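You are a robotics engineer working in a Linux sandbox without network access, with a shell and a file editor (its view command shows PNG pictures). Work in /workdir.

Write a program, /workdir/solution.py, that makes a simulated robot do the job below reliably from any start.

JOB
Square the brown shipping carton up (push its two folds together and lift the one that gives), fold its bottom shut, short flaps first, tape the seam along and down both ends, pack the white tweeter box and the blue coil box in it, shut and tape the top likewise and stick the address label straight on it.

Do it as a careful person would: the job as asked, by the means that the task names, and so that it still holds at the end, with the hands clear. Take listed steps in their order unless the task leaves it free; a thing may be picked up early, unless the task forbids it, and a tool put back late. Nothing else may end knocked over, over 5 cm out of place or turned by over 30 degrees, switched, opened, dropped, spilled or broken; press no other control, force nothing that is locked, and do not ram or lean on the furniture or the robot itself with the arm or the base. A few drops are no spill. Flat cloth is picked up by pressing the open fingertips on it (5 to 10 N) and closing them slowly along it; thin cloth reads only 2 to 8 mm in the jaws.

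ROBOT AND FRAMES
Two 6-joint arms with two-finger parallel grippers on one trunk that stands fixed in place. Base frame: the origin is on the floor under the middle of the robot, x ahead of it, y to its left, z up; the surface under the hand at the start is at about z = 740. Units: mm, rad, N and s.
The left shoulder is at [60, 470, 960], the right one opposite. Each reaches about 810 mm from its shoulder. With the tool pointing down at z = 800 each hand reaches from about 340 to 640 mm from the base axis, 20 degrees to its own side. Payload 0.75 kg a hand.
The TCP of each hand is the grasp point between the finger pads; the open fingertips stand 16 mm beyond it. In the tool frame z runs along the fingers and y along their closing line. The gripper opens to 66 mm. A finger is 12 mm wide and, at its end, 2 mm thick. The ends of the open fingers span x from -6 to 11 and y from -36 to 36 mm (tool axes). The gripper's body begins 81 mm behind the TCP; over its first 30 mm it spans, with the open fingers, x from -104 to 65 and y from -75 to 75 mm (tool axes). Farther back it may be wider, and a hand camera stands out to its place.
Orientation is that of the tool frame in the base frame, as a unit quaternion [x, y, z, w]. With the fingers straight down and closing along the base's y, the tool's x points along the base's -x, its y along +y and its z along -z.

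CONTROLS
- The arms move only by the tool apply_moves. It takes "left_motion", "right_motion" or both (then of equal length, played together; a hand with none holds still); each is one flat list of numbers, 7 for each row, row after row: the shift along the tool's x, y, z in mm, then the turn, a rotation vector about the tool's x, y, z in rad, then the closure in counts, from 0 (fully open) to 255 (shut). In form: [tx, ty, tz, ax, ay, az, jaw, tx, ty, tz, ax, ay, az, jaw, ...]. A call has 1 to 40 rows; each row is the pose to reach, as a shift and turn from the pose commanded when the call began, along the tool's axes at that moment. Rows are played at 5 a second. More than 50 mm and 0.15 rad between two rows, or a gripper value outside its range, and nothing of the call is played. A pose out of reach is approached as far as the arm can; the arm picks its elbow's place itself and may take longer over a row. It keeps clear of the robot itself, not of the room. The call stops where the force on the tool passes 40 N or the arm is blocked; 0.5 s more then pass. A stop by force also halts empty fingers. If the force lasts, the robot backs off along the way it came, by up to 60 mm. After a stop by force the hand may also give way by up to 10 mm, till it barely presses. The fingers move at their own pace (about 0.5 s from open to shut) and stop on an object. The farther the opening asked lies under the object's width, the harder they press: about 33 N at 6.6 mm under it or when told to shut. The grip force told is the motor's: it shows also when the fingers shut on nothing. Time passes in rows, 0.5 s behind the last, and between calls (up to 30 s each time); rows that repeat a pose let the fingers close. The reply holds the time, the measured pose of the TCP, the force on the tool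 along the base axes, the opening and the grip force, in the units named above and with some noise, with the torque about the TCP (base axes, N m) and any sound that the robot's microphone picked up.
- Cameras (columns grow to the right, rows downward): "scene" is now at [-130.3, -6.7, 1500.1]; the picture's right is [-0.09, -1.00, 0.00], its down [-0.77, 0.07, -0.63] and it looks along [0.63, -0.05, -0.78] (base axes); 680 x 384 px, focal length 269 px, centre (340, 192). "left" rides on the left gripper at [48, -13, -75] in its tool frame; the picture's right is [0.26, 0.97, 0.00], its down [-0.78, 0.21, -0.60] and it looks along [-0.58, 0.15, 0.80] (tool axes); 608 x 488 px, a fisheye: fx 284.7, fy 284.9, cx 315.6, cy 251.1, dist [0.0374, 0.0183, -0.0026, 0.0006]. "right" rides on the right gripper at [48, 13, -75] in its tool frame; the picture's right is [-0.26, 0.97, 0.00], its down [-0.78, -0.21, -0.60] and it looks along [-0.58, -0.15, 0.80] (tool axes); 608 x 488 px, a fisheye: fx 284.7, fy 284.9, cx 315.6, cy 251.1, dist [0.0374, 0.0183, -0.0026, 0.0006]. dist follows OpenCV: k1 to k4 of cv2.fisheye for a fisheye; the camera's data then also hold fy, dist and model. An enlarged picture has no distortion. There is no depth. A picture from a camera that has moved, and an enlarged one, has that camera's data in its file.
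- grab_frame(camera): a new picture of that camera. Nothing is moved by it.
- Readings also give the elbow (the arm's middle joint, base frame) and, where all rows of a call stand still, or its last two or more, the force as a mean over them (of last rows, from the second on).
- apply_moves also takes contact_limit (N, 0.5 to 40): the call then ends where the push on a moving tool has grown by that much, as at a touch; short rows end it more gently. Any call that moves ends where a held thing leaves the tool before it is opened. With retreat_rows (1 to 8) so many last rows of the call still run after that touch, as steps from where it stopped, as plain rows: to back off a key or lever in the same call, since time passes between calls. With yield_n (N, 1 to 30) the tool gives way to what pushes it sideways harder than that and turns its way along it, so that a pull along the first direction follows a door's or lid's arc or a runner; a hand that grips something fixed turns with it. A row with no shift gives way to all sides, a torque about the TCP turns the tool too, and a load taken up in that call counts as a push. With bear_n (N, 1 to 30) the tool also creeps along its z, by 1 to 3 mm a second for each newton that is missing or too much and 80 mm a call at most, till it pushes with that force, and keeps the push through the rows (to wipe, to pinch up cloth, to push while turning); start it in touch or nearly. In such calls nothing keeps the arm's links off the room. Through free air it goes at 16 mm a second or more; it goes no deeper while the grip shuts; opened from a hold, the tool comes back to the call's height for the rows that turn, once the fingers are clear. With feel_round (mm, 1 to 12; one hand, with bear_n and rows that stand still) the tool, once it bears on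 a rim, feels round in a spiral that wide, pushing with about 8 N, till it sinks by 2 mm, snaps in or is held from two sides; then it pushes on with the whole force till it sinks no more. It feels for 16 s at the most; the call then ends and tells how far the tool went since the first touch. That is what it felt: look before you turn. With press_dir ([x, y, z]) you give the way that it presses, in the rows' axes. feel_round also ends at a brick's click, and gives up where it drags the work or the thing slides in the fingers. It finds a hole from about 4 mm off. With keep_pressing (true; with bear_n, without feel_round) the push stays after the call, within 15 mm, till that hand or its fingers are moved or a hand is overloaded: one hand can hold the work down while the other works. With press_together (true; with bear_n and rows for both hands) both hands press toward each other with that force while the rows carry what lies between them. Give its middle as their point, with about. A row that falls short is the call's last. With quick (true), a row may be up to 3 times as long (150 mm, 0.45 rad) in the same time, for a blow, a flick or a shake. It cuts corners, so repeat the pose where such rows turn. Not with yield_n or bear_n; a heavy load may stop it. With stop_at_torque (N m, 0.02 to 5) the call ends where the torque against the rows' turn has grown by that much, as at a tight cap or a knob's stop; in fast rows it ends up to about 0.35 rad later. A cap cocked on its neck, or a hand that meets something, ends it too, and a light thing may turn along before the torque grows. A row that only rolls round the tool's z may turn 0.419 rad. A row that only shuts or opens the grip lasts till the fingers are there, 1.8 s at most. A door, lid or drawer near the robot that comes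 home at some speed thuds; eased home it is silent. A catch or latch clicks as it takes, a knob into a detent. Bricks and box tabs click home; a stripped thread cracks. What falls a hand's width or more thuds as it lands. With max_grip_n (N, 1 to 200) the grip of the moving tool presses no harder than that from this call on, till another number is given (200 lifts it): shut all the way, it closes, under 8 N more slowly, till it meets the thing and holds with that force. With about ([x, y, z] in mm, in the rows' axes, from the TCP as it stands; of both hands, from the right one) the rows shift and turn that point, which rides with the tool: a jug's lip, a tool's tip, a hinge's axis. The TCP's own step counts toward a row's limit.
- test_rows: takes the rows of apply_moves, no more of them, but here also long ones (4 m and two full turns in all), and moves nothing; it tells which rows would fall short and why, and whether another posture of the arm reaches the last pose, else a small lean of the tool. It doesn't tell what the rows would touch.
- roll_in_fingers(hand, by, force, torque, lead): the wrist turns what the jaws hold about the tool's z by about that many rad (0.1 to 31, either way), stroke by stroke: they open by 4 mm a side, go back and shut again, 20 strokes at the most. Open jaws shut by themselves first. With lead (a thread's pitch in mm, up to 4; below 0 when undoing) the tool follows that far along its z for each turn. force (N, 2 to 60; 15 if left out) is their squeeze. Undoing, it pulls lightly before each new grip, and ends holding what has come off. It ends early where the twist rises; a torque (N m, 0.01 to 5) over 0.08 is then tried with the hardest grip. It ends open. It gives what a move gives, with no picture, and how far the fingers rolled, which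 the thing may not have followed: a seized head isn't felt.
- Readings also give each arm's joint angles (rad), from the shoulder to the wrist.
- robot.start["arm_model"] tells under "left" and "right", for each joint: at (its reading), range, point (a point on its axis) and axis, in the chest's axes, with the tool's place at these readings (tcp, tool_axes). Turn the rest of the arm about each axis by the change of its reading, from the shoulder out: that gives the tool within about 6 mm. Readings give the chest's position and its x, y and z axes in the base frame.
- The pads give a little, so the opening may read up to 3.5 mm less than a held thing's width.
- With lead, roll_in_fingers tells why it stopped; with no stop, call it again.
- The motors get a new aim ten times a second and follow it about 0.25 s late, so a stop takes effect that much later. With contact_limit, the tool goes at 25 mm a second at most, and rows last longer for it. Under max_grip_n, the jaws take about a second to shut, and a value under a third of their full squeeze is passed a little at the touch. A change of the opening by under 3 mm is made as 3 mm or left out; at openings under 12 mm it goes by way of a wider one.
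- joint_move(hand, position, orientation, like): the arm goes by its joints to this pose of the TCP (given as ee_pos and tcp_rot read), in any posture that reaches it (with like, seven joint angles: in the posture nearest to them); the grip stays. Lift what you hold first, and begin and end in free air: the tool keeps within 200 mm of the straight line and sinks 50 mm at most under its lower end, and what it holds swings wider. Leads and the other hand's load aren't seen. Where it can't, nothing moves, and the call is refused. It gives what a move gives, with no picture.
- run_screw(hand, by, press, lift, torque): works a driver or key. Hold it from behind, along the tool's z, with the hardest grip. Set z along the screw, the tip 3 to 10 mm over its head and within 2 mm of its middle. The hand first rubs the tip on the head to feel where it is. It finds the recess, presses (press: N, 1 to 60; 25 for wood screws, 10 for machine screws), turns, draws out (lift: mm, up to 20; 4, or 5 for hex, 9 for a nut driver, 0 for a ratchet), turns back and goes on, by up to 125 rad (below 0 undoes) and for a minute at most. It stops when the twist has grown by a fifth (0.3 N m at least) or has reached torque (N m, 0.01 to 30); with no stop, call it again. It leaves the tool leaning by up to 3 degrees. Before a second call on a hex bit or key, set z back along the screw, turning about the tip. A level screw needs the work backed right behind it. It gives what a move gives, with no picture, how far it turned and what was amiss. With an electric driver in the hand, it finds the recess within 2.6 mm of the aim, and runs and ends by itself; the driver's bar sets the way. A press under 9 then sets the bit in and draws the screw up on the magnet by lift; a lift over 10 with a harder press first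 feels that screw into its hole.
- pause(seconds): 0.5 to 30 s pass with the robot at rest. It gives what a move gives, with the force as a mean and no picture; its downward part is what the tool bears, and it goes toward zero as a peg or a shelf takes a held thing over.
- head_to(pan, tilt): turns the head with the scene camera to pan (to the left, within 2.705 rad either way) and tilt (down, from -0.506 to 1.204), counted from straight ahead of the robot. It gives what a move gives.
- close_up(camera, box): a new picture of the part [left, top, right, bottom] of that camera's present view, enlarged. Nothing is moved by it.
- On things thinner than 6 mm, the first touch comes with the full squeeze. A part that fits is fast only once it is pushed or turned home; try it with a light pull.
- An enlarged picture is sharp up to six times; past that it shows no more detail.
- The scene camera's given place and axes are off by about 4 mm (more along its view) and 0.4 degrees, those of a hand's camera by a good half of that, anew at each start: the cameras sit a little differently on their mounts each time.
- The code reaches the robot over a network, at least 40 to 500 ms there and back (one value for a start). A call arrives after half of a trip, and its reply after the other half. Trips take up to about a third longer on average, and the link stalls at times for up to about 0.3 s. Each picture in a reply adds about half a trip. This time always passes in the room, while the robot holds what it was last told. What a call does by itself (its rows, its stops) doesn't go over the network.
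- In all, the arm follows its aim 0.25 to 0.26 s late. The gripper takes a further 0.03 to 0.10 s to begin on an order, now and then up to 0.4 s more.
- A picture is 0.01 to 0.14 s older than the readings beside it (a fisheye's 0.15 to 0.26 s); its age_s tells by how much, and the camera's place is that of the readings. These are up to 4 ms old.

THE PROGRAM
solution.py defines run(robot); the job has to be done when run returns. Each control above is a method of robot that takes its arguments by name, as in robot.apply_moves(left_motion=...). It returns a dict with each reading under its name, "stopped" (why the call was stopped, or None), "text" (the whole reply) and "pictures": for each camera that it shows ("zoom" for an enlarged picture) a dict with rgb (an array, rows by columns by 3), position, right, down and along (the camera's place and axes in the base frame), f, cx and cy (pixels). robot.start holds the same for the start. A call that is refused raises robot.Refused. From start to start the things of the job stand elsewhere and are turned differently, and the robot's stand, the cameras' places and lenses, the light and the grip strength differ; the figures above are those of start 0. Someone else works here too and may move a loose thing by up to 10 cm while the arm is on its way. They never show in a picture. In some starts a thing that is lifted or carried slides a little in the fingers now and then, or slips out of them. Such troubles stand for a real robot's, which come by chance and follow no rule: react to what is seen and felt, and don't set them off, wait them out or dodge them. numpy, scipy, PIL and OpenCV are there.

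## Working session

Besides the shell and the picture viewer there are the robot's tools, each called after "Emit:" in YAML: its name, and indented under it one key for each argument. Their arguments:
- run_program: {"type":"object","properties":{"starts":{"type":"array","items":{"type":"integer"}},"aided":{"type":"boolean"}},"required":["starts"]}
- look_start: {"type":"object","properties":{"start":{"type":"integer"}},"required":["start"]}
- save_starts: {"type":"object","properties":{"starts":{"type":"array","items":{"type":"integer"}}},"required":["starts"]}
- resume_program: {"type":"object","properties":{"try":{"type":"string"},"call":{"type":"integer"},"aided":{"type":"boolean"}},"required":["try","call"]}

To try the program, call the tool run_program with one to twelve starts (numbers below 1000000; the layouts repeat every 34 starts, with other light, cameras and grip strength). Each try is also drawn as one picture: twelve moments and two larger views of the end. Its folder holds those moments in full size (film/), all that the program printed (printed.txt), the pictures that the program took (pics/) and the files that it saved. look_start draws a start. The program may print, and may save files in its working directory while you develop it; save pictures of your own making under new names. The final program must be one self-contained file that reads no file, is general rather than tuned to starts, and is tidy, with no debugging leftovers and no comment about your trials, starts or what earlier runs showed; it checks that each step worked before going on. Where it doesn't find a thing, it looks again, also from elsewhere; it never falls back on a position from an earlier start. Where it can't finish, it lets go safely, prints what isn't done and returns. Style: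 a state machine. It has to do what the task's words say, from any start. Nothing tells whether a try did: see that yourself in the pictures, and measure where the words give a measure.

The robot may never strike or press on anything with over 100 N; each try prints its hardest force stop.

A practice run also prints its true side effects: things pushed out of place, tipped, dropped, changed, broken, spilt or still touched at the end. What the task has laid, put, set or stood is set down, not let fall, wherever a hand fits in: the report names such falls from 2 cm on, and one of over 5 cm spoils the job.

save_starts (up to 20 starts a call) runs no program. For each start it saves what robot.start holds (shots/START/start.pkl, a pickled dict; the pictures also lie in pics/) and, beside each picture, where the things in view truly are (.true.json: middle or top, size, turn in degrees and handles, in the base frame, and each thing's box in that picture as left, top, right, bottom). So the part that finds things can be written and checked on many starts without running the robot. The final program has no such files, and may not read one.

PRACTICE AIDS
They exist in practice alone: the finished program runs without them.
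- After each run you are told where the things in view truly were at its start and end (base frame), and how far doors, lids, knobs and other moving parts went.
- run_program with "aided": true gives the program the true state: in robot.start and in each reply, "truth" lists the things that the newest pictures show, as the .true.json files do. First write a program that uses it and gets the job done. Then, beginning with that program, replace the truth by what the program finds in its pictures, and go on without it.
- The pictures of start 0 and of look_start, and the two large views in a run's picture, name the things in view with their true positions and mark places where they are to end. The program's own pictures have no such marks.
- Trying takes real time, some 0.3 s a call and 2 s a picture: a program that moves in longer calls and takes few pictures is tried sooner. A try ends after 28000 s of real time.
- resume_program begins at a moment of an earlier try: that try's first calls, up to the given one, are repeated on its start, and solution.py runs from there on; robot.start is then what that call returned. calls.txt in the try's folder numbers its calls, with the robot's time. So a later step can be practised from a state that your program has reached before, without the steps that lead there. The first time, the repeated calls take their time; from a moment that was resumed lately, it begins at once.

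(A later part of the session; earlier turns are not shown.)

```bash
cd /workdir; cat src/a_geometry.py src/d_rig.py
```

```text
"""Square, fold, tape, pack, shut and label a shipping carton with two arms.

The job is a state machine (class Job, at the end of the file). Things are found by fitting simple solid
models to the pictures; the same fit calibrates the arms and the cameras. Lengths are in mm, and angles
are in degrees except for joint angles and rotation vectors.
"""
import collections
import contextlib
import functools
import itertools
from collections import namedtuple

import cv2
import numpy as np
from scipy.ndimage import map_coordinates
from scipy.spatial.transform import Rotation

# ---------------------------------------------------------------- geometry

X, Y, Z = np.eye(3)
LEFT, RIGHT = HANDS = 'left', 'right'
TABLE = 740.0


class Trouble(Exception):
    """A step did not go as planned."""


def check(condition, complaint):
    if not condition:
        raise Trouble(complaint)


def vec(*values):
    return np.array(values, float)


def norm(v):
    return float(np.linalg.norm(v))


def unit(v):
    return np.asarray(v, float) / norm(v)


def at(point, z):
    """The point's place on the table, at height z."""
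    return vec(point[0], point[1], z)


def matrix(rotvec):
    return cv2.Rodrigues(np.asarray(rotvec, float))[0]


def rotvec(rotation):
    return Rotation.from_matrix(rotation).as_rotvec()


def turn(axis, angle):
    return matrix(unit(axis) * np.radians(angle))


def sin(angle):
    return np.sin(np.radians(angle))


def cos(angle):
    return np.cos(np.radians(angle))


def heading(angle):
    return vec(cos(angle), sin(angle), 0)


def azimuth(v):
    return float(np.degrees(np.arctan2(v[1], v[0])))


def wrap(angle, period=360):
    return (angle + period / 2) % period - period / 2


def ramp(x, low, high):
    return np.clip((x - low) / (high - low), 0, 1)


def tool(toward, tilt=0.0, roll=0.0):
    """Fingers that lean from straight down toward an azimuth; at roll 0 they close across the lean."""
    return turn(Z, toward) @ turn(Y, -tilt) @ np.diag([-1.0, 1, -1]) @ turn(Z, roll)


def flush(toward, tilt, wall):
    """A leaning tool, rolled so that the edges of its fingertips lie along the wall with the normal `wall`."""
    axes = tool(toward, tilt)
    edge = unit(np.cross(axes[:, 2], wall))
    return np.stack([edge, np.cross(axes[:, 2], edge), axes[:, 2]], 1)


Pose = namedtuple('Pose', 'place axes gap', defaults=[None])
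OPEN = 66.0
TIP = vec(0, 0, 16)


def put(point, axes, gap=None, on=TIP):
    """The pose that brings the tool's point `on` to `point`."""
    return Pose(point - axes @ on, axes, gap)


def shifted(pose, by, gap=None):
    return Pose(pose.place + by, pose.axes, pose.gap if gap is None else gap)


def between(a, b, share):
    return Pose(a.place + (b.place - a.place) * share, a.axes @ matrix(rotvec(a.axes.T @ b.axes) * share), b.gap)


class Frame:
    """A thing's axes on the table, from [x, y, yaw, ...]: u along it, v across it."""

    def __init__(self, values):
        self.middle, self.yaw = at(values, TABLE), values[2]
        self.u, self.v = heading(self.yaw), heading(self.yaw + 90)

    def __call__(self, along, across=0.0, up=0.0):
        return self.middle + self.u * along + self.v * across + Z * up


def apart(a, b):
    """How far two [x, y, yaw, ...] differ; a degree counts as 3 mm."""
    return norm((a[:3] - b[:3]) * vec(1, 1, 3))


def steps(a, b, length, angle):
    """How many steps of at most this length and angle (rad) lead from pose a to pose b."""
    return int(np.ceil(max(norm(b.place - a.place) / length, norm(rotvec(a.axes.T @ b.axes)) / angle, 1e-6)))


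# ---------------------------------------------------------------- arm kinematics

SHOULDER = {LEFT: vec(60, 470, 960), RIGHT: vec(60, -470, 960)}
MIRROR = {LEFT: -1, RIGHT: 1}
UPPER_ARM, FOREARM, HAND = vec(59.55, 0, 300), 300.0, 199.7
# The joint ranges, narrowed to keep off the stretched elbow and the straight wrist.
LOWEST = np.radians([-170, -100, 35, -173, 9, -173])
HIGHEST = np.radians([170, 69, 172, 173, 124, 173])
PLATFORM = vec(180, 0, 833)
# Points on the gripper, in tool axes: a finger from its pad outward, the rail, the cameras and the wrist.
FINGER = vec((2, 2, 16), (-14, 13, -10), (11, 13, -10), (-29, 23, -40), (24, 23, -40))
BODY = vec(*itertools.product((-40, 27), (-76, -38, 0, 38, 76), (-72, -102)),
           *itertools.product((-115, -78), (-22, 22), (-90, -135)), (62, -15, -70), (62, 15, -70),
           *itertools.product((-30, 30), (-30, 30), (-150, -200)))


def about_z(a):
    c, s = np.cos(a), np.sin(a)
    return np.array([[c, -s, 0], [s, c, 0], [0, 0, 1]])


def about_y(a):
    c, s = np.cos(a), np.sin(a)
    return np.array([[c, 0, s], [0, 1, 0], [-s, 0, c]])


def forward(hand, q):
    s = MIRROR[hand]
    upper = about_z(s * q[0]) @ about_y(q[1])
    fore = upper @ about_y(q[2])
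    axes = fore @ about_z(s * q[3]) @ about_y(q[4]) @ about_z(s * q[5])
    return Pose(SHOULDER[hand] + upper @ UPPER_ARM + fore[:, 2] * FOREARM + axes[:, 2] * HAND, axes)


def wrist(hand, pose):
    return pose.place - pose.axes[:, 2] * HAND - SHOULDER[hand]


def inverse(hand, pose):
    """Joint angles for the pose; out of reach, the elbow's angle comes out beyond its range."""
    s, w = MIRROR[hand], wrist(hand, pose)
    upper, bend = norm(UPPER_ARM), np.arctan2(UPPER_ARM[0], UPPER_ARM[2])
    c = (w @ w - upper ** 2 - FOREARM ** 2) / (2 * upper * FOREARM)
    elbow = np.arccos(np.clip(c, -1, 1)) - max(c - 1, 0) * 5
    swing = np.arctan2(w[1], w[0])
    lift = np.arctan2(np.hypot(w[0], w[1]), w[2]) - np.arctan2(FOREARM * np.sin(elbow), upper + FOREARM * np.cos(elbow))
    m = (about_z(swing) @ about_y(lift + elbow)).T @ pose.axes
    return vec(s * swing, lift - bend, elbow + bend, s * np.arctan2(m[1, 2], m[0, 2]),
               np.arccos(np.clip(m[2, 2], -1, 1)), s * np.arctan2(m[2, 1], -m[2, 0]))


def hull(pose):
    """The gripper's outermost points."""
    finger = FINGER + Y * (OPEN if pose.gap is None else pose.gap) / 2
    return pose.place + np.vstack([finger, finger * vec(1, -1, 1), BODY]) @ pose.axes.T


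def room(hand, pose):
    """The room, in degrees or steps of 3 mm, that is left to the joints' ends and to the robot's own body."""
    q, w, points = inverse(hand, pose), wrist(hand, pose), hull(pose)
    joints = np.degrees(min((q - LOWEST).min(), (HIGHEST - q).min()))
    platform = np.maximum(points[:, 0] - PLATFORM[0], points[:, 2] - PLATFORM[2]).min() - 5
    return min(joints, (np.hypot(w[0], w[1]) - 175) / 3, platform / 3)


def filled(poses):
    """The poses, with more of them between."""
    path = poses[:1]
    for a, b in zip(poses, poses[1:]):
        n = steps(a, b, 40, 0.2)
        path += [between(a, b, k / n) for k in range(1, n + 1)]
    return path


def ease(plan):
    """The least room along a plan, which gives each hand a list of poses; below 0 it can't be played."""
    least = np.inf
    for hand, poses in plan.items():
        path = filled(poses)
        jump = np.abs(np.diff([inverse(hand, p) for p in path + path[-1:]], axis=0)).max()
        least = min(least, min(room(hand, p) for p in path), 100 * (1.2 - jump))
    return least


def best(options, rating, enough=8.0):
    """The first option that is rated well enough, else the best one; with its rating."""
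    found = (-np.inf, None)
    for option in options:
        found = max(found, (rating(option), option), key=lambda rated: rated[0])
        if found[0] >= enough:
            break
    return found


def choose(options, rating, what, enough=8.0):
    rated, option = best(options, rating, enough)
    check(rated > 0, f'there is no room to {what}')
    return option


def least(ratings):
    """The lowest of the ratings; those after a bad one are not worked out."""
    lowest = np.inf
    for rating in ratings:
        lowest = min(lowest, rating)
        if lowest < 0:
            break
    return lowest


# ---------------------------------------------------------------- the robot

SCENE = 'scene'
SAG = {LEFT: 0.15, RIGHT: 0.5}


class Stopped(Trouble):
    """The robot ended a move early."""


def corrected(picture, errors):
    """The picture with its camera's true place. Errors: six joint offsets, then the mount's shift and turn."""
    read = true = Pose(np.zeros(3), np.eye(3))
    if picture['camera'] in HANDS:
        read, true = (forward(picture['camera'], picture['joints'] + offsets) for offsets in (0, errors[:6]))
    place, axes = picture['given']
    right, down, along = (true.axes @ matrix(errors[9:]) @ read.axes.T @ axes).T
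    return {**picture, 'position': true.place + true.axes @ (read.axes.T @ (place - read.place) + errors[6:9]),
            'right': right, 'down': down, 'along': along}


class Arm:
    """One arm: the pose wanted (aim), the pose sent for it, and where the hand has got to."""

    def __init__(self, hand, reply):
        self.hand, self.errors = hand, np.zeros(12)
        self.read(reply)
        self.restart(OPEN)

    def read(self, reply):
        self.joints = np.delete(reply[self.hand + '_joint angles'], 2)
        self.gap = reply[self.hand + '_finger_gap']

    def restart(self, gap):
        """After a stop the robot counts its rows from where the hand is."""
        self.aim, self.sent = self.pose._replace(gap=gap), forward(self.hand, self.joints)
        self.slack, self.trim = np.zeros(6), np.zeros(6)

    def recalibrate(self, errors):
        self.aim = forward(self.hand, inverse(self.hand, self.aim) + (errors - self.errors)[:6])._replace(gap=self.aim.gap)
        self.errors = errors

    @property
    def pose(self):
        return forward(self.hand, self.joints + self.errors[:6])

    @property
    def lag(self):
        return self.pose.place - self.aim.place

    def command(self, pose):
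        """Takes a new aim, and gives the pose to send for it: one that leads by the joints' friction and sag."""
        q = inverse(self.hand, pose)
        travel = np.degrees(q - inverse(self.hand, self.aim))
        self.aim, self.slack = pose, np.clip(self.slack + np.clip(travel / 0.12, -1.2, 1.2), -1, 1)
        far = (norm(wrist(self.hand, pose)[:2]) - 450) / 100
        friction = vec(0.12, 1.0 + 0.2 * far, 0.38, 0.1, 0.2, 0.18)
        sag = vec(0, SAG[self.hand] + 0.3 * far, 0.15, 0, 0.1, 0)
        lead = np.radians(self.slack * friction - sag) + self.trim
        return forward(self.hand, q + lead - self.errors[:6])._replace(gap=pose.gap)

    def learn(self):
        """Trims the lead by what the hand, at rest in free air, falls short of its aim."""
        miss = inverse(self.hand, self.aim) - self.joints - self.errors[:6]
        big = np.abs(miss) > np.radians(0.12)
        self.trim += miss * big * np.where(miss * self.slack < 0, 0.5, 0.8)
        self.slack = np.where(big, np.sign(miss), self.slack)


class Rig:
    """The robot's controls, in the base frame and calibrated."""

    def __init__(self, robot):
        self.robot = robot
        self.arms = {hand: Arm(hand, robot.start) for hand in HANDS}
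        self.head_errors, self.view = np.zeros(12), None

    def call(self, control, **arguments):
        try:
            reply = getattr(self.robot, control)(**arguments)
        except self.robot.Refused as refusal:
            raise Trouble(f'{control} was refused: {refusal}') from None
        if 'left_joint angles' in reply:
            for arm in self.arms.values():
                arm.read(reply)
        return reply

    def take_over(self, hand):
        """A small move by the joints makes the robot count its rows from where the hand is."""
        start = self.robot.start
        self.call('joint_move', hand=hand, position=[float(x) for x in start[hand + '_ee_pos'] + Z * 30],
                  orientation=[float(x) for x in start[hand + '_tcp_rot']])
        self.arms[hand].restart(OPEN)

    def wait(self, seconds):
        for part in np.diff(np.linspace(0, seconds, int(np.ceil(seconds / 30)) + 1)):
            self.call('pause', seconds=float(part))

    def move(self, plan, step=12.0, angle=0.1, rest=2, **options):
        """Takes each hand of the plan through its poses, in time with the other, and rests there for some rows."""
        aims = {hand: [self.arms[hand].aim] for hand in plan}
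        for goals in zip(*plan.values()):
            n = max(steps(aims[hand][-1], goal, step, angle) for hand, goal in zip(plan, goals))
            for path, goal in zip(aims.values(), goals):
                start = path[-1]
                goal = goal._replace(gap=start.gap) if goal.gap is None else goal
                path += [between(start, goal, k / n) for k in range(1, n + 1)]
        for hand, path in aims.items():
            limit = min(room(hand, path[0]), 0) - 3
            check(all(room(hand, pose) > limit for pose in path[1:]), f'the {hand} hand cannot follow its path')
        rows = {hand: [self.arms[hand].sent] for hand in plan}
        for poses in list(zip(*aims.values()))[1:]:
            goals = [self.arms[hand].command(pose) for hand, pose in zip(plan, poses)]
            n = max(steps(path[-1], goal, 48, 0.145) for path, goal in zip(rows.values(), goals))
            for path, goal in zip(rows.values(), goals):
                path += [between(path[-1], goal, k / n) for k in range(1, n + 1)]
        rows = {hand: path[1:] + path[-1:] * rest for hand, path in rows.items()}
        for first in range(0, len(rows[hand]), 40):
            self.send({hand: path[first:first + 40] for hand, path in rows.items()}, options)

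    def send(self, rows, options):
        motions = {}
        for hand, path in rows.items():
            place, axes, _ = self.arms[hand].sent
            motions[hand + '_motion'] = [float(x) for pose in path for x in (
                *(axes.T @ (pose.place - place)), *rotvec(axes.T @ pose.axes), round(255 * (1 - pose.gap / OPEN)))]
        reply = self.call('apply_moves', **motions, **options)
        stop = reply['stopped'] or ('out of reach' in reply['text'] and 'a row was out of reach')
        for hand, path in rows.items():
            self.arms[hand].sent = path[-1]
            if stop:
                self.arms[hand].restart(path[-1].gap)
        if stop:
            raise Stopped(stop)

    def shift(self, hand, by, gap=None, **options):
        self.move({hand: [shifted(self.arms[hand].aim, by, gap)]}, **options)

    def grip(self, hand, gap, force=200):
        """Opens or shuts the fingers, and gives the opening that they have come to."""
        self.shift(hand, 0, gap, rest=7, max_grip_n=force)
        return self.arms[hand].gap

    def settle(self, *hands):
        for _ in range(3):
            off = [self.arms[hand] for hand in hands if norm(self.arms[hand].lag) > 1.5]
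            if not off:
                break
            for arm in off:
                arm.learn()
            self.move({arm.hand: [arm.aim] for arm in off})

    def advance(self, ways, distance, lag=4.0, step=3.0):
        """Moves hands along their ways till together they lag by so much more; gives how far, or None."""
        def behind():
            return -sum(self.arms[hand].lag @ way for hand, way in ways.items())

        free = behind()
        for gone in np.arange(step, distance + step, step):
            self.move({hand: [shifted(self.arms[hand].aim, way * step)] for hand, way in ways.items()}, rest=1)
            if behind() - free > lag:
                return gone
        return None

    def turn_head(self, pan, tilt):
        self.call('head_to', pan=pan, tilt=tilt)
        self.view = self.look(SCENE)

    def look(self, camera, points=None):
        """A calibrated picture; the scene camera zooms in on the points."""
        if points is None or camera != SCENE:
            picture = self.call('grab_frame', camera=camera)['pictures'][camera]
        else:
            pixels, size = project(self.view, points), vec(*self.view['rgb'].shape[1::-1])
            half = size / 2 * np.clip((np.ptp(pixels, axis=0) + 24) / size, 1 / 5, 1).max()
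            middle = np.clip((pixels.min(0) + pixels.max(0)) / 2, half, size - half)
            box = [int(round(x)) for x in (*(middle - half), *(middle + half))]
            picture = self.call('close_up', camera=camera, box=box)['pictures']['zoom']
        axes = np.stack([picture['right'], picture['down'], picture['along']], 1)
        picture = {**picture, 'camera': camera, 'given': (vec(*picture['position']), axes), 'maps': {}}
        if camera == SCENE:
            return corrected(picture, self.head_errors)
        return corrected({**picture, 'joints': self.arms[camera].joints}, self.arms[camera].errors)
```

```bash
cd /workdir; cat src/b_vision.py src/c_things.py
```

```text
# ---------------------------------------------------------------- pictures

def project(picture, points):
    d = np.atleast_2d(points) - picture['position']
    x, y, z = d @ picture['right'], d @ picture['down'], d @ picture['along']
    if picture.get('model') == 'fisheye':
        r = np.hypot(x, y) + 1e-9
        t = np.arctan2(r, z)
        z = r / (t * np.polyval([*picture['dist'][::-1], 1], t * t))
    return np.stack([picture['cx'] + picture['f'] * x / z, picture['cy'] + picture.get('fy', picture['f']) * y / z], -1)


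def rays(picture, pixels):
    x = (pixels[:, 0] - picture['cx']) / picture['f']
    y = (pixels[:, 1] - picture['cy']) / picture.get('fy', picture['f'])
    z = np.ones(len(x))
    if picture.get('model') == 'fisheye':
        t = r = np.hypot(x, y) + 1e-9
        for _ in range(10):
            t = r / np.polyval([*picture['dist'][::-1], 1], t * t)
        z = r / np.tan(t)
    d = np.outer(x, picture['right']) + np.outer(y, picture['down']) + np.outer(z, picture['along'])
    return d / np.linalg.norm(d, axis=1, keepdims=True)


def colours(picture):
    """For each colour of the job, how surely each pixel has it; the grey table is the reference."""
    maps = picture['maps']
    if not maps:
        image = cv2.GaussianBlur(picture['rgb'].astype(np.float32), (0, 0), 0.8)
        r, g, b = np.moveaxis(np.log(image + 4), 2, 0)
        warm, green, light = r - b, g - (r + b) / 2, image.max(2)
        grey = (np.abs(warm) < 0.22) & (np.abs(green) < 0.1) & (light > 90)
        plain = [np.median(m[grey]) for m in (warm, green, light)] if grey.mean() > 0.02 else (0.03, 0.02, 170)
        warm, green, light = warm - plain[0], green - plain[1], light / plain[2]
        lit, red = ramp(light, 0.16, 0.26), ramp(-green, 0.13, 0.23)
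        neutral = 1 - ramp(np.abs(warm - 0.08), 0.2, 0.4)
        maps.update(card=ramp(warm, 0.17, 0.33) * lit * (1 - red), orange=ramp(warm, 0.62, 0.85) * lit * (1 - red),
                    red=red * ramp(warm, 0.2, 0.4) * lit, blue=ramp(-warm, 0.3, 0.55) * lit,
                    white=neutral * ramp(light, 0.45, 0.65), bright=neutral * ramp(light, 1.05, 1.2),
                    dark=(1 - ramp(light, 0.35, 0.55)) * (1 - ramp(np.abs(warm), 0.25, 0.45)),
                    warm=warm, light=np.log(light + 0.05))
        for name in maps:
            maps[name] = maps[name].astype(np.float16)
    return maps


def sample(picture, colour, pixels):
    """A colour map's values at these pixels."""
    values = colours(picture)[colour].astype(np.float32)
    return map_coordinates(values, [pixels[..., 1] - 0.5, pixels[..., 0] - 0.5], order=1, mode='nearest')


def inside(picture, pixels, rim=0):
    height, width = picture['rgb'].shape[:2]
    return ((pixels > rim) & (pixels < vec(width, height) - rim)).all(-1)


# ---------------------------------------------------------------- solid models

Shape = namedtuple('Shape', 'corners normals depths edges faces')
Solid = namedtuple('Solid', 'place axes shape colour')


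@functools.lru_cache(None)
def prism(outline, height):
    """A convex outline (anticlockwise) in the xy plane, given a height about that plane."""
    flat, n = np.array(outline, float), len(outline)
    corners = np.vstack([np.c_[flat, np.full(n, z)] for z in (-height / 2, height / 2)])
    normals = np.array([unit(np.cross(corners[(i + 1) % n] - corners[i], Z)) for i in range(n)] + [-Z, Z])
    edges, faces = [], []
    for i in range(n):
        j = (i + 1) % n
        edges += [(i, j), (n + i, n + j), (j, n + j)]
        faces += [(i, n), (i, n + 1), (i, j)]
    return Shape(corners, normals, (corners @ normals.T).max(0), np.array(edges), np.array(faces))


def block(length, width, height):
    x, y = length / 2, width / 2
    return prism(((-x, -y), (x, -y), (x, y), (-x, y)), height)


def drum(radius, height):
    return prism(tuple((radius * cos(a), radius * sin(a)) for a in range(0, 360, 15)), height)


def corners(solid):
    return solid.place + solid.shape.corners @ solid.axes.T


def first_hit(solids, eye, directions):
    """For each ray, the number of the nearest solid on it (-1 for none) and its distance."""
    nearest, distance = np.full(len(directions), -1), np.full(len(directions), np.inf)
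    for i, solid in enumerate(solids):
        normals = solid.shape.normals @ solid.axes.T
        slope = directions @ normals.T + 1e-12
        t = (solid.shape.depths - normals @ (eye - solid.place)) / slope
        enter, leave = np.where(slope < 0, t, -np.inf).max(1), np.where(slope > 0, t, np.inf).min(1)
        hit = (0 < enter) & (enter < leave) & (enter < distance)
        nearest[hit], distance[hit] = i, enter[hit]
    return nearest, distance


def clearance(points, solids):
    """How far the points keep off the solids, at least."""
    return min([(((points - s.place) @ s.axes) @ s.shape.normals.T - s.shape.depths).max(1).min() for s in solids], default=np.inf)


def skeleton(solids):
    """Points along the solids' edges."""
    ends = np.vstack([corners(solid)[solid.shape.edges] for solid in solids])
    return np.vstack([ends[:, 0] + (ends[:, 1] - ends[:, 0]) * share for share in np.arange(0, 1, 0.125)])


def carried(solids, owners, points):
    """Points given in their owners' axes, in the base frame."""
    places, axes = np.array([s.place for s in solids]), np.array([s.axes for s in solids])
    return places[owners] + np.einsum('nij,nj->ni', axes[owners], points)


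Outline = namedtuple('Outline', 'owners points pixels normals colours behind')
ALIKE = {'card': ('card', 'orange'), 'orange': ('card', 'orange'), 'white': ('white', 'bright')}


def outline(picture, solids, others=(), spacing=8.0):
    """Points on the solids' visible contours where the colour should change, with outward normals."""
    eye, owners, points, tangents = picture['position'], [], [], []
    for i, solid in enumerate(solids):
        shape = solid.shape
        facing = shape.normals @ ((eye - solid.place) @ solid.axes) > shape.depths
        contour = facing[shape.faces[:, 0]] != facing[shape.faces[:, 1]]
        for a, b in shape.corners[shape.edges[contour & (solid.colour not in (None, 'dark'))]]:
            n = int(norm(b - a) / spacing)
            owners += [i] * n
            points += [a + (b - a) * (k + 1) / (n + 1) for k in range(n)]
            tangents += [solid.axes @ unit(b - a)] * n
    owners, points = np.array(owners), np.array(points)
    places = carried(solids, owners, points)
    pixels = project(picture, places)
    along = project(picture, places + np.array(tangents)) - pixels
    normals = along[:, ::-1] * vec(1, -1) / (np.linalg.norm(along, axis=1, keepdims=True) + 1e-9)
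    middles = np.array([corners(s).mean(0) for s in solids])[owners]
    normals *= -np.sign(((project(picture, places + (middles - places) * 0.01) - pixels) * normals).sum(1))[:, None]
    solids = [*solids, *others]
    names = np.array([str(s.colour) for s in solids] + ['table'])
    distance = np.linalg.norm(places - eye, axis=1)
    keep = inside(picture, pixels, 6) & ((places - eye) @ picture['along'] > 0.45 * distance)
    owners, points, pixels, normals, distance = (a[keep] for a in (owners, points, pixels, normals, distance))
    hit, depth = first_hit(solids, eye, rays(picture, pixels - normals * 0.3))
    keep = (names[hit] == names[owners]) & (depth > distance - 15)
    for out in (1.5, 4):
        hit, depth = first_hit(solids, eye, rays(picture, pixels + normals * out))
        alike = [other in ALIKE.get(own, (own,)) for own, other in zip(names[owners], names[hit])]
        keep &= ~np.array(alike, bool) & (depth > distance - 4)
    return Outline(owners[keep], points[keep], pixels[keep], normals[keep], names[owners][keep], names[hit][keep])


def edges_near(picture, line, reach, width=4):
    """How far out from each contour point its colour ends, whether it does, and whether an arm hides it."""
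    offsets = np.arange(-reach - width, reach + width + 1)
    pixels = line.pixels[:, None] + line.normals[:, None] * offsets[:, None]
    profile = np.zeros(pixels.shape[:2])
    for colour in set(line.colours):
        profile[line.colours == colour] = sample(picture, colour, pixels[line.colours == colour])
    side = np.linspace(0.5, 1, width)
    windows = functools.partial(np.lib.stride_tricks.sliding_window_view, window_shape=2 * width + 1, axis=1)
    drop = windows(profile) @ np.r_[side, 0, -side[::-1]] / side.sum()
    hidden = windows(sample(picture, 'dark', pixels))[:, :, width + 2:].mean(2) > 0.5
    hidden &= (line.behind != 'dark')[:, None]
    best = np.argmax(drop * ~hidden - 0.25 * np.abs(offsets[width:-width]) / reach, 1)
    rows = np.arange(len(best))
    near = pixels[rows[:, None], best[:, None] + width + np.arange(-3, 4)] - 0.5
    rgb = np.stack([map_coordinates(picture['rgb'][..., k], [near[..., 1], near[..., 0]], float, 1, 'nearest')
                    for k in range(3)], -1)
    rgb -= rgb[:, -1:]
    covered = np.clip((rgb * rgb[:, :1]).sum(2) / ((rgb[:, :1] ** 2).sum(2) + 1e-6), 0, 1).sum(1)
    good = (drop[rows, best] > 0.45) & ~hidden[rows, best] & (0 < best) & (best < 2 * reach)
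    return best - reach + np.clip(covered - 3.5, -1.5, 1.5), good, hidden[:, reach]


Fit = namedtuple('Fit', 'values share count')


def fit(model, guess, spread, others=(), reaches=(14, 8, 5, 4)):
    """Adjusts values till the contours of model(values) = (solids, pictures) lie on the pictures' edges."""
    guess, spread = np.array(guess, float), np.array(spread, float)
    values = guess.copy()
    for reach in reaches:
        solids, pictures = model(values)
        found, visible = [], 0
        for i, picture in enumerate(pictures):
            line = outline(picture, solids, others)
            if len(line.owners):
                offset, good, hidden = edges_near(picture, line, reach)
                visible += (good | ~hidden).sum()
                targets = line.pixels + line.normals * offset[:, None]
                found.append((i, line.owners[good], line.points[good], line.normals[good], targets[good]))

        def misses(trial):
            solids, pictures = model(trial)
            return np.concatenate([((project(pictures[i], carried(solids, owners, points)) - targets) * normals).sum(1)
                                   for i, owners, points, normals, targets in found] + [[]])

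        miss = misses(values)
        if len(miss) < 8:
            return Fit(values, 0.0, 0)
        slopes = np.stack([(misses(values + step * 0.01) - miss) / 0.01 for step in np.diag(spread)], 1)
        change = np.zeros(len(values))
        for scale in (reach / 2, reach / 3, max(1, reach / 5), max(0.8, reach / 8)):
            weight = 0.25 / (1 + ((miss + slopes @ change) / scale) ** 2) ** 2
            change = -np.linalg.solve(slopes.T @ (slopes * weight[:, None]) + np.eye(len(values)),
                                      slopes.T @ (weight * miss) + (values - guess) / spread)
        values = values + change * spread
    count = int((np.abs(miss + slopes @ change) < 2).sum())
    return Fit(values, count / visible, count)


def from_above(picture, colour, middle, half, cell):
    """A colour map as seen on the level plane through `middle`; rows run along x, columns along y."""
    line = np.arange(-half, half + 1) * cell
    grid = middle + np.stack(np.meshgrid(line, line, [0.0], indexing='ij'), -1).reshape(-1, 3)
    pixels = project(picture, grid)
    return (sample(picture, colour, pixels) * inside(picture, pixels)).reshape(len(line), -1).astype(np.float32)


def search(picture, model, guess, reach, turns, others=()):
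    """The values, but for x, y and yaw as guessed, at which the model best matches the picture's colours."""
    eye, points = picture['position'], np.vstack([corners(s) for s in model(guess) if s.colour])
    middle = at(guess, points[:, 2].mean())
    size = np.linalg.norm(points - middle, axis=1).max() * 1.3
    cell = np.clip(size / 40, 2.5, 6)
    half, extra = int(size / cell) + 6, int(reach / cell)
    names = sorted({s.colour for s in model(guess) if s.colour})

    def drawing(solids, half):
        """The solids as seen on the plane: the number of each cell's colour, 255 for any other."""
        drawn = np.zeros((2 * half + 1,) * 2, np.uint8)
        for solid in sorted(solids, key=lambda s: -norm(s.place - eye)):
            d = corners(solid) - eye
            if d[:, 2].max() < -20:
                cells = ((eye + d * ((middle[2] - eye[2]) / d[:, 2:]) - middle)[:, 1::-1] / cell + half) * 16
                cv2.fillConvexPoly(drawn, cv2.convexHull(cells.astype(np.int32)),
                                   names.index(solid.colour) + 1 if solid.colour in names else 255, shift=4)
        return drawn

    covered = drawing(others, half + extra) > 0
    maps = [np.where(covered, np.float32(0.4), from_above(picture, name, middle, half + extra, cell)) for name in names]
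    best = (-np.inf, None)
    for yaw in guess[2] + np.array(turns, float):
        drawn, score = drawing(model([*guess[:2], yaw, *guess[3:]]), half), 0
        for k, values in enumerate(maps):
            own = (drawn == k + 1).astype(np.float32)
            ring = cv2.dilate(own, np.ones((9, 9))) * (drawn != k + 1) * (drawn != 255)
            score = score + cv2.matchTemplate(values, own / max(own.sum(), 1) - ring / max(ring.sum(), 1), cv2.TM_CCORR)
        i, j = np.unravel_index(np.argmax(score), score.shape)
        if score[i, j] > best[0]:
            best = score[i, j], vec(guess[0] + (i - extra) * cell, guess[1] + (j - extra) * cell, yaw, *guess[3:])
    return best[1]


# ---------------------------------------------------------------- the things of the job
# Each model turns [x, y, yaw, ...] into solids.

LENGTH, WIDTH, WALL, FLAP, CARD = 220.0, 150.0, 101.0, 74.0, 3.5
LONG_HINGE, SHORT_HINGE = 52.0, 48.0            # from the middle of the walls
FLAT_LENGTH, FLAT_WIDTH = 370.0, 252.5
BOXES = {'white': (56.0, 75.0, 48.0), 'blue': (50.0, 85.0, 40.0)}
TRAY, TRAY_FLOOR = (190.0, 140.0, 13.0), TABLE + 5
LABEL, FEEDER_TOP = (115.0, 76.5), TABLE + 75
HANDLE = vec(-234.5, 33.5, 0)                   # in the gun's axes: from the roller, x along the handle
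GUN_MIDDLE = TABLE + 29


def placed(values, z, parts):
    axes = turn(Z, values[2])
    return [Solid(at(values, z) + axes @ vec(*offset), axes, shape, colour) for offset, shape, colour in parts]


def flat_carton(values):
    """About its middle; the yaw points from the short top panel to the long one."""
    return placed(values, TABLE, [((-75, 0, 1.75), block(218, FLAT_WIDTH, CARD), 'card'),
                                  ((75, 0, 10.5), block(219, FLAT_WIDTH, CARD), 'card'),
                                  ((0.5, 0, 5.5), block(FLAT_LENGTH - 1, 245, 5), 'card')])


def tube(middle, axes, shear, upper, lower):
    """The opened carton: x runs along the long walls, z along the tube. The flaps at its two ends are folded
    inward by the angles in `upper` and `lower`, in the order -x, +x, -y, +y."""
    across = heading(shear)
    solids = []
    for k, (offset, along, length, hinge) in enumerate([
            (-X * LENGTH / 2, -across, WIDTH, SHORT_HINGE), (X * LENGTH / 2, across, WIDTH, SHORT_HINGE),
            (-across * WIDTH / 2, X, LENGTH, LONG_HINGE), (across * WIDTH / 2, -X, LENGTH, LONG_HINGE)]):
        out = np.cross(along, Z)
        wall = np.stack([along, -out, Z], 1)
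        solids.append(Solid(middle + axes @ (offset + out * CARD / 2), axes @ wall, block(length + 3, CARD, WALL), 'card'))
        for end, angle in ((1, upper[k]), (-1, lower[k])):
            flap = wall @ turn(X, -end * angle)
            place = offset + Z * end * hinge + flap @ vec(0, -CARD / 2, end * FLAP / 2)
            solids.append(Solid(middle + axes @ place, axes @ flap, block(length - 4, CARD, FLAP), 'card'))
    return solids


def lying_carton(values, shut=False):
    """About the long wall that it lies on: [x, y, yaw, shear]. Its far end may be shut."""
    middle = Frame(values)(WIDTH / 2 * cos(values[3]), 0, CARD + WIDTH / 2 * sin(values[3]))
    return tube(middle, turn(Z, values[2]) @ turn(X, 90), values[3], [0] * 4, [90 * shut] * 4)


def wall_middle(on_flaps):
    return TABLE + LONG_HINGE + (FLAP if on_flaps else 0.3)


def standing_carton(values, on_flaps):
    """On its top flaps or on its shut bottom: [x, y, yaw, shear, four upper flap angles]."""
    return tube(at(values, wall_middle(on_flaps)), turn(Z, values[2]), values[3], values[4:8], [90 * (not on_flaps)] * 4)


def tray(values):
    rim = tuple((x * (TRAY[0] / 2 - 13) + 13 * cos(a + b), y * (TRAY[1] / 2 - 13) + 13 * sin(a + b))
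                for a, x, y in ((0, 1, 1), (90, -1, 1), (180, -1, -1), (270, 1, -1)) for b in (0, 45, 90))
    return placed(values, TABLE, [((0, 0, 8), prism(rim, 5), 'orange')])


def box(name, values, floor=TRAY_FLOOR):
    width, length, height = BOXES[name]
    top = (0, block(width, length, 1)) if name == 'white' else (12.3, block(43, 45, 1))
    return placed(values, floor, [((0, 0, height / 2 - 0.5), block(width, length, height - 1), name),
                                  ((0, top[0], height - 0.5), top[1], 'bright')])


def feeder(values):
    """About the label's middle; the yaw points from the label's free end into the feeder."""
    return placed(values, TABLE, [((30, 0, 36), block(108, 118, 72), 'dark'), ((0, 0, 75), block(*LABEL, 0.5), 'bright')])


def label(values, z):
    return placed(values, z, [((0, 0, 0), block(*LABEL, 0.5), 'bright')])


def gun(roller, axes):
    """The tape gun about its roller; z points to the side that is up as it lies."""
    plate = prism(((8, -5), (6, 12), (-95, 62), (-172, 62), (-172, 0), (-80, -14)), 3)
    parts = [((-105.5, 59, 1.5), drum(53.7, 47), 'orange'), (HANDLE + X * 3, block(124, 21, 31), 'red'),
             ((0, 0, -27.5), plate, None), ((0, 0, 0), drum(12, 52), None)]
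    return [Solid(roller + axes @ vec(*offset), axes, shape, colour) for offset, shape, colour in parts]


def lying_gun(values):
    """About the middle of its handle."""
    axes = turn(Z, values[2])
    return gun(at(values, GUN_MIDDLE) - axes @ HANDLE, axes)
```

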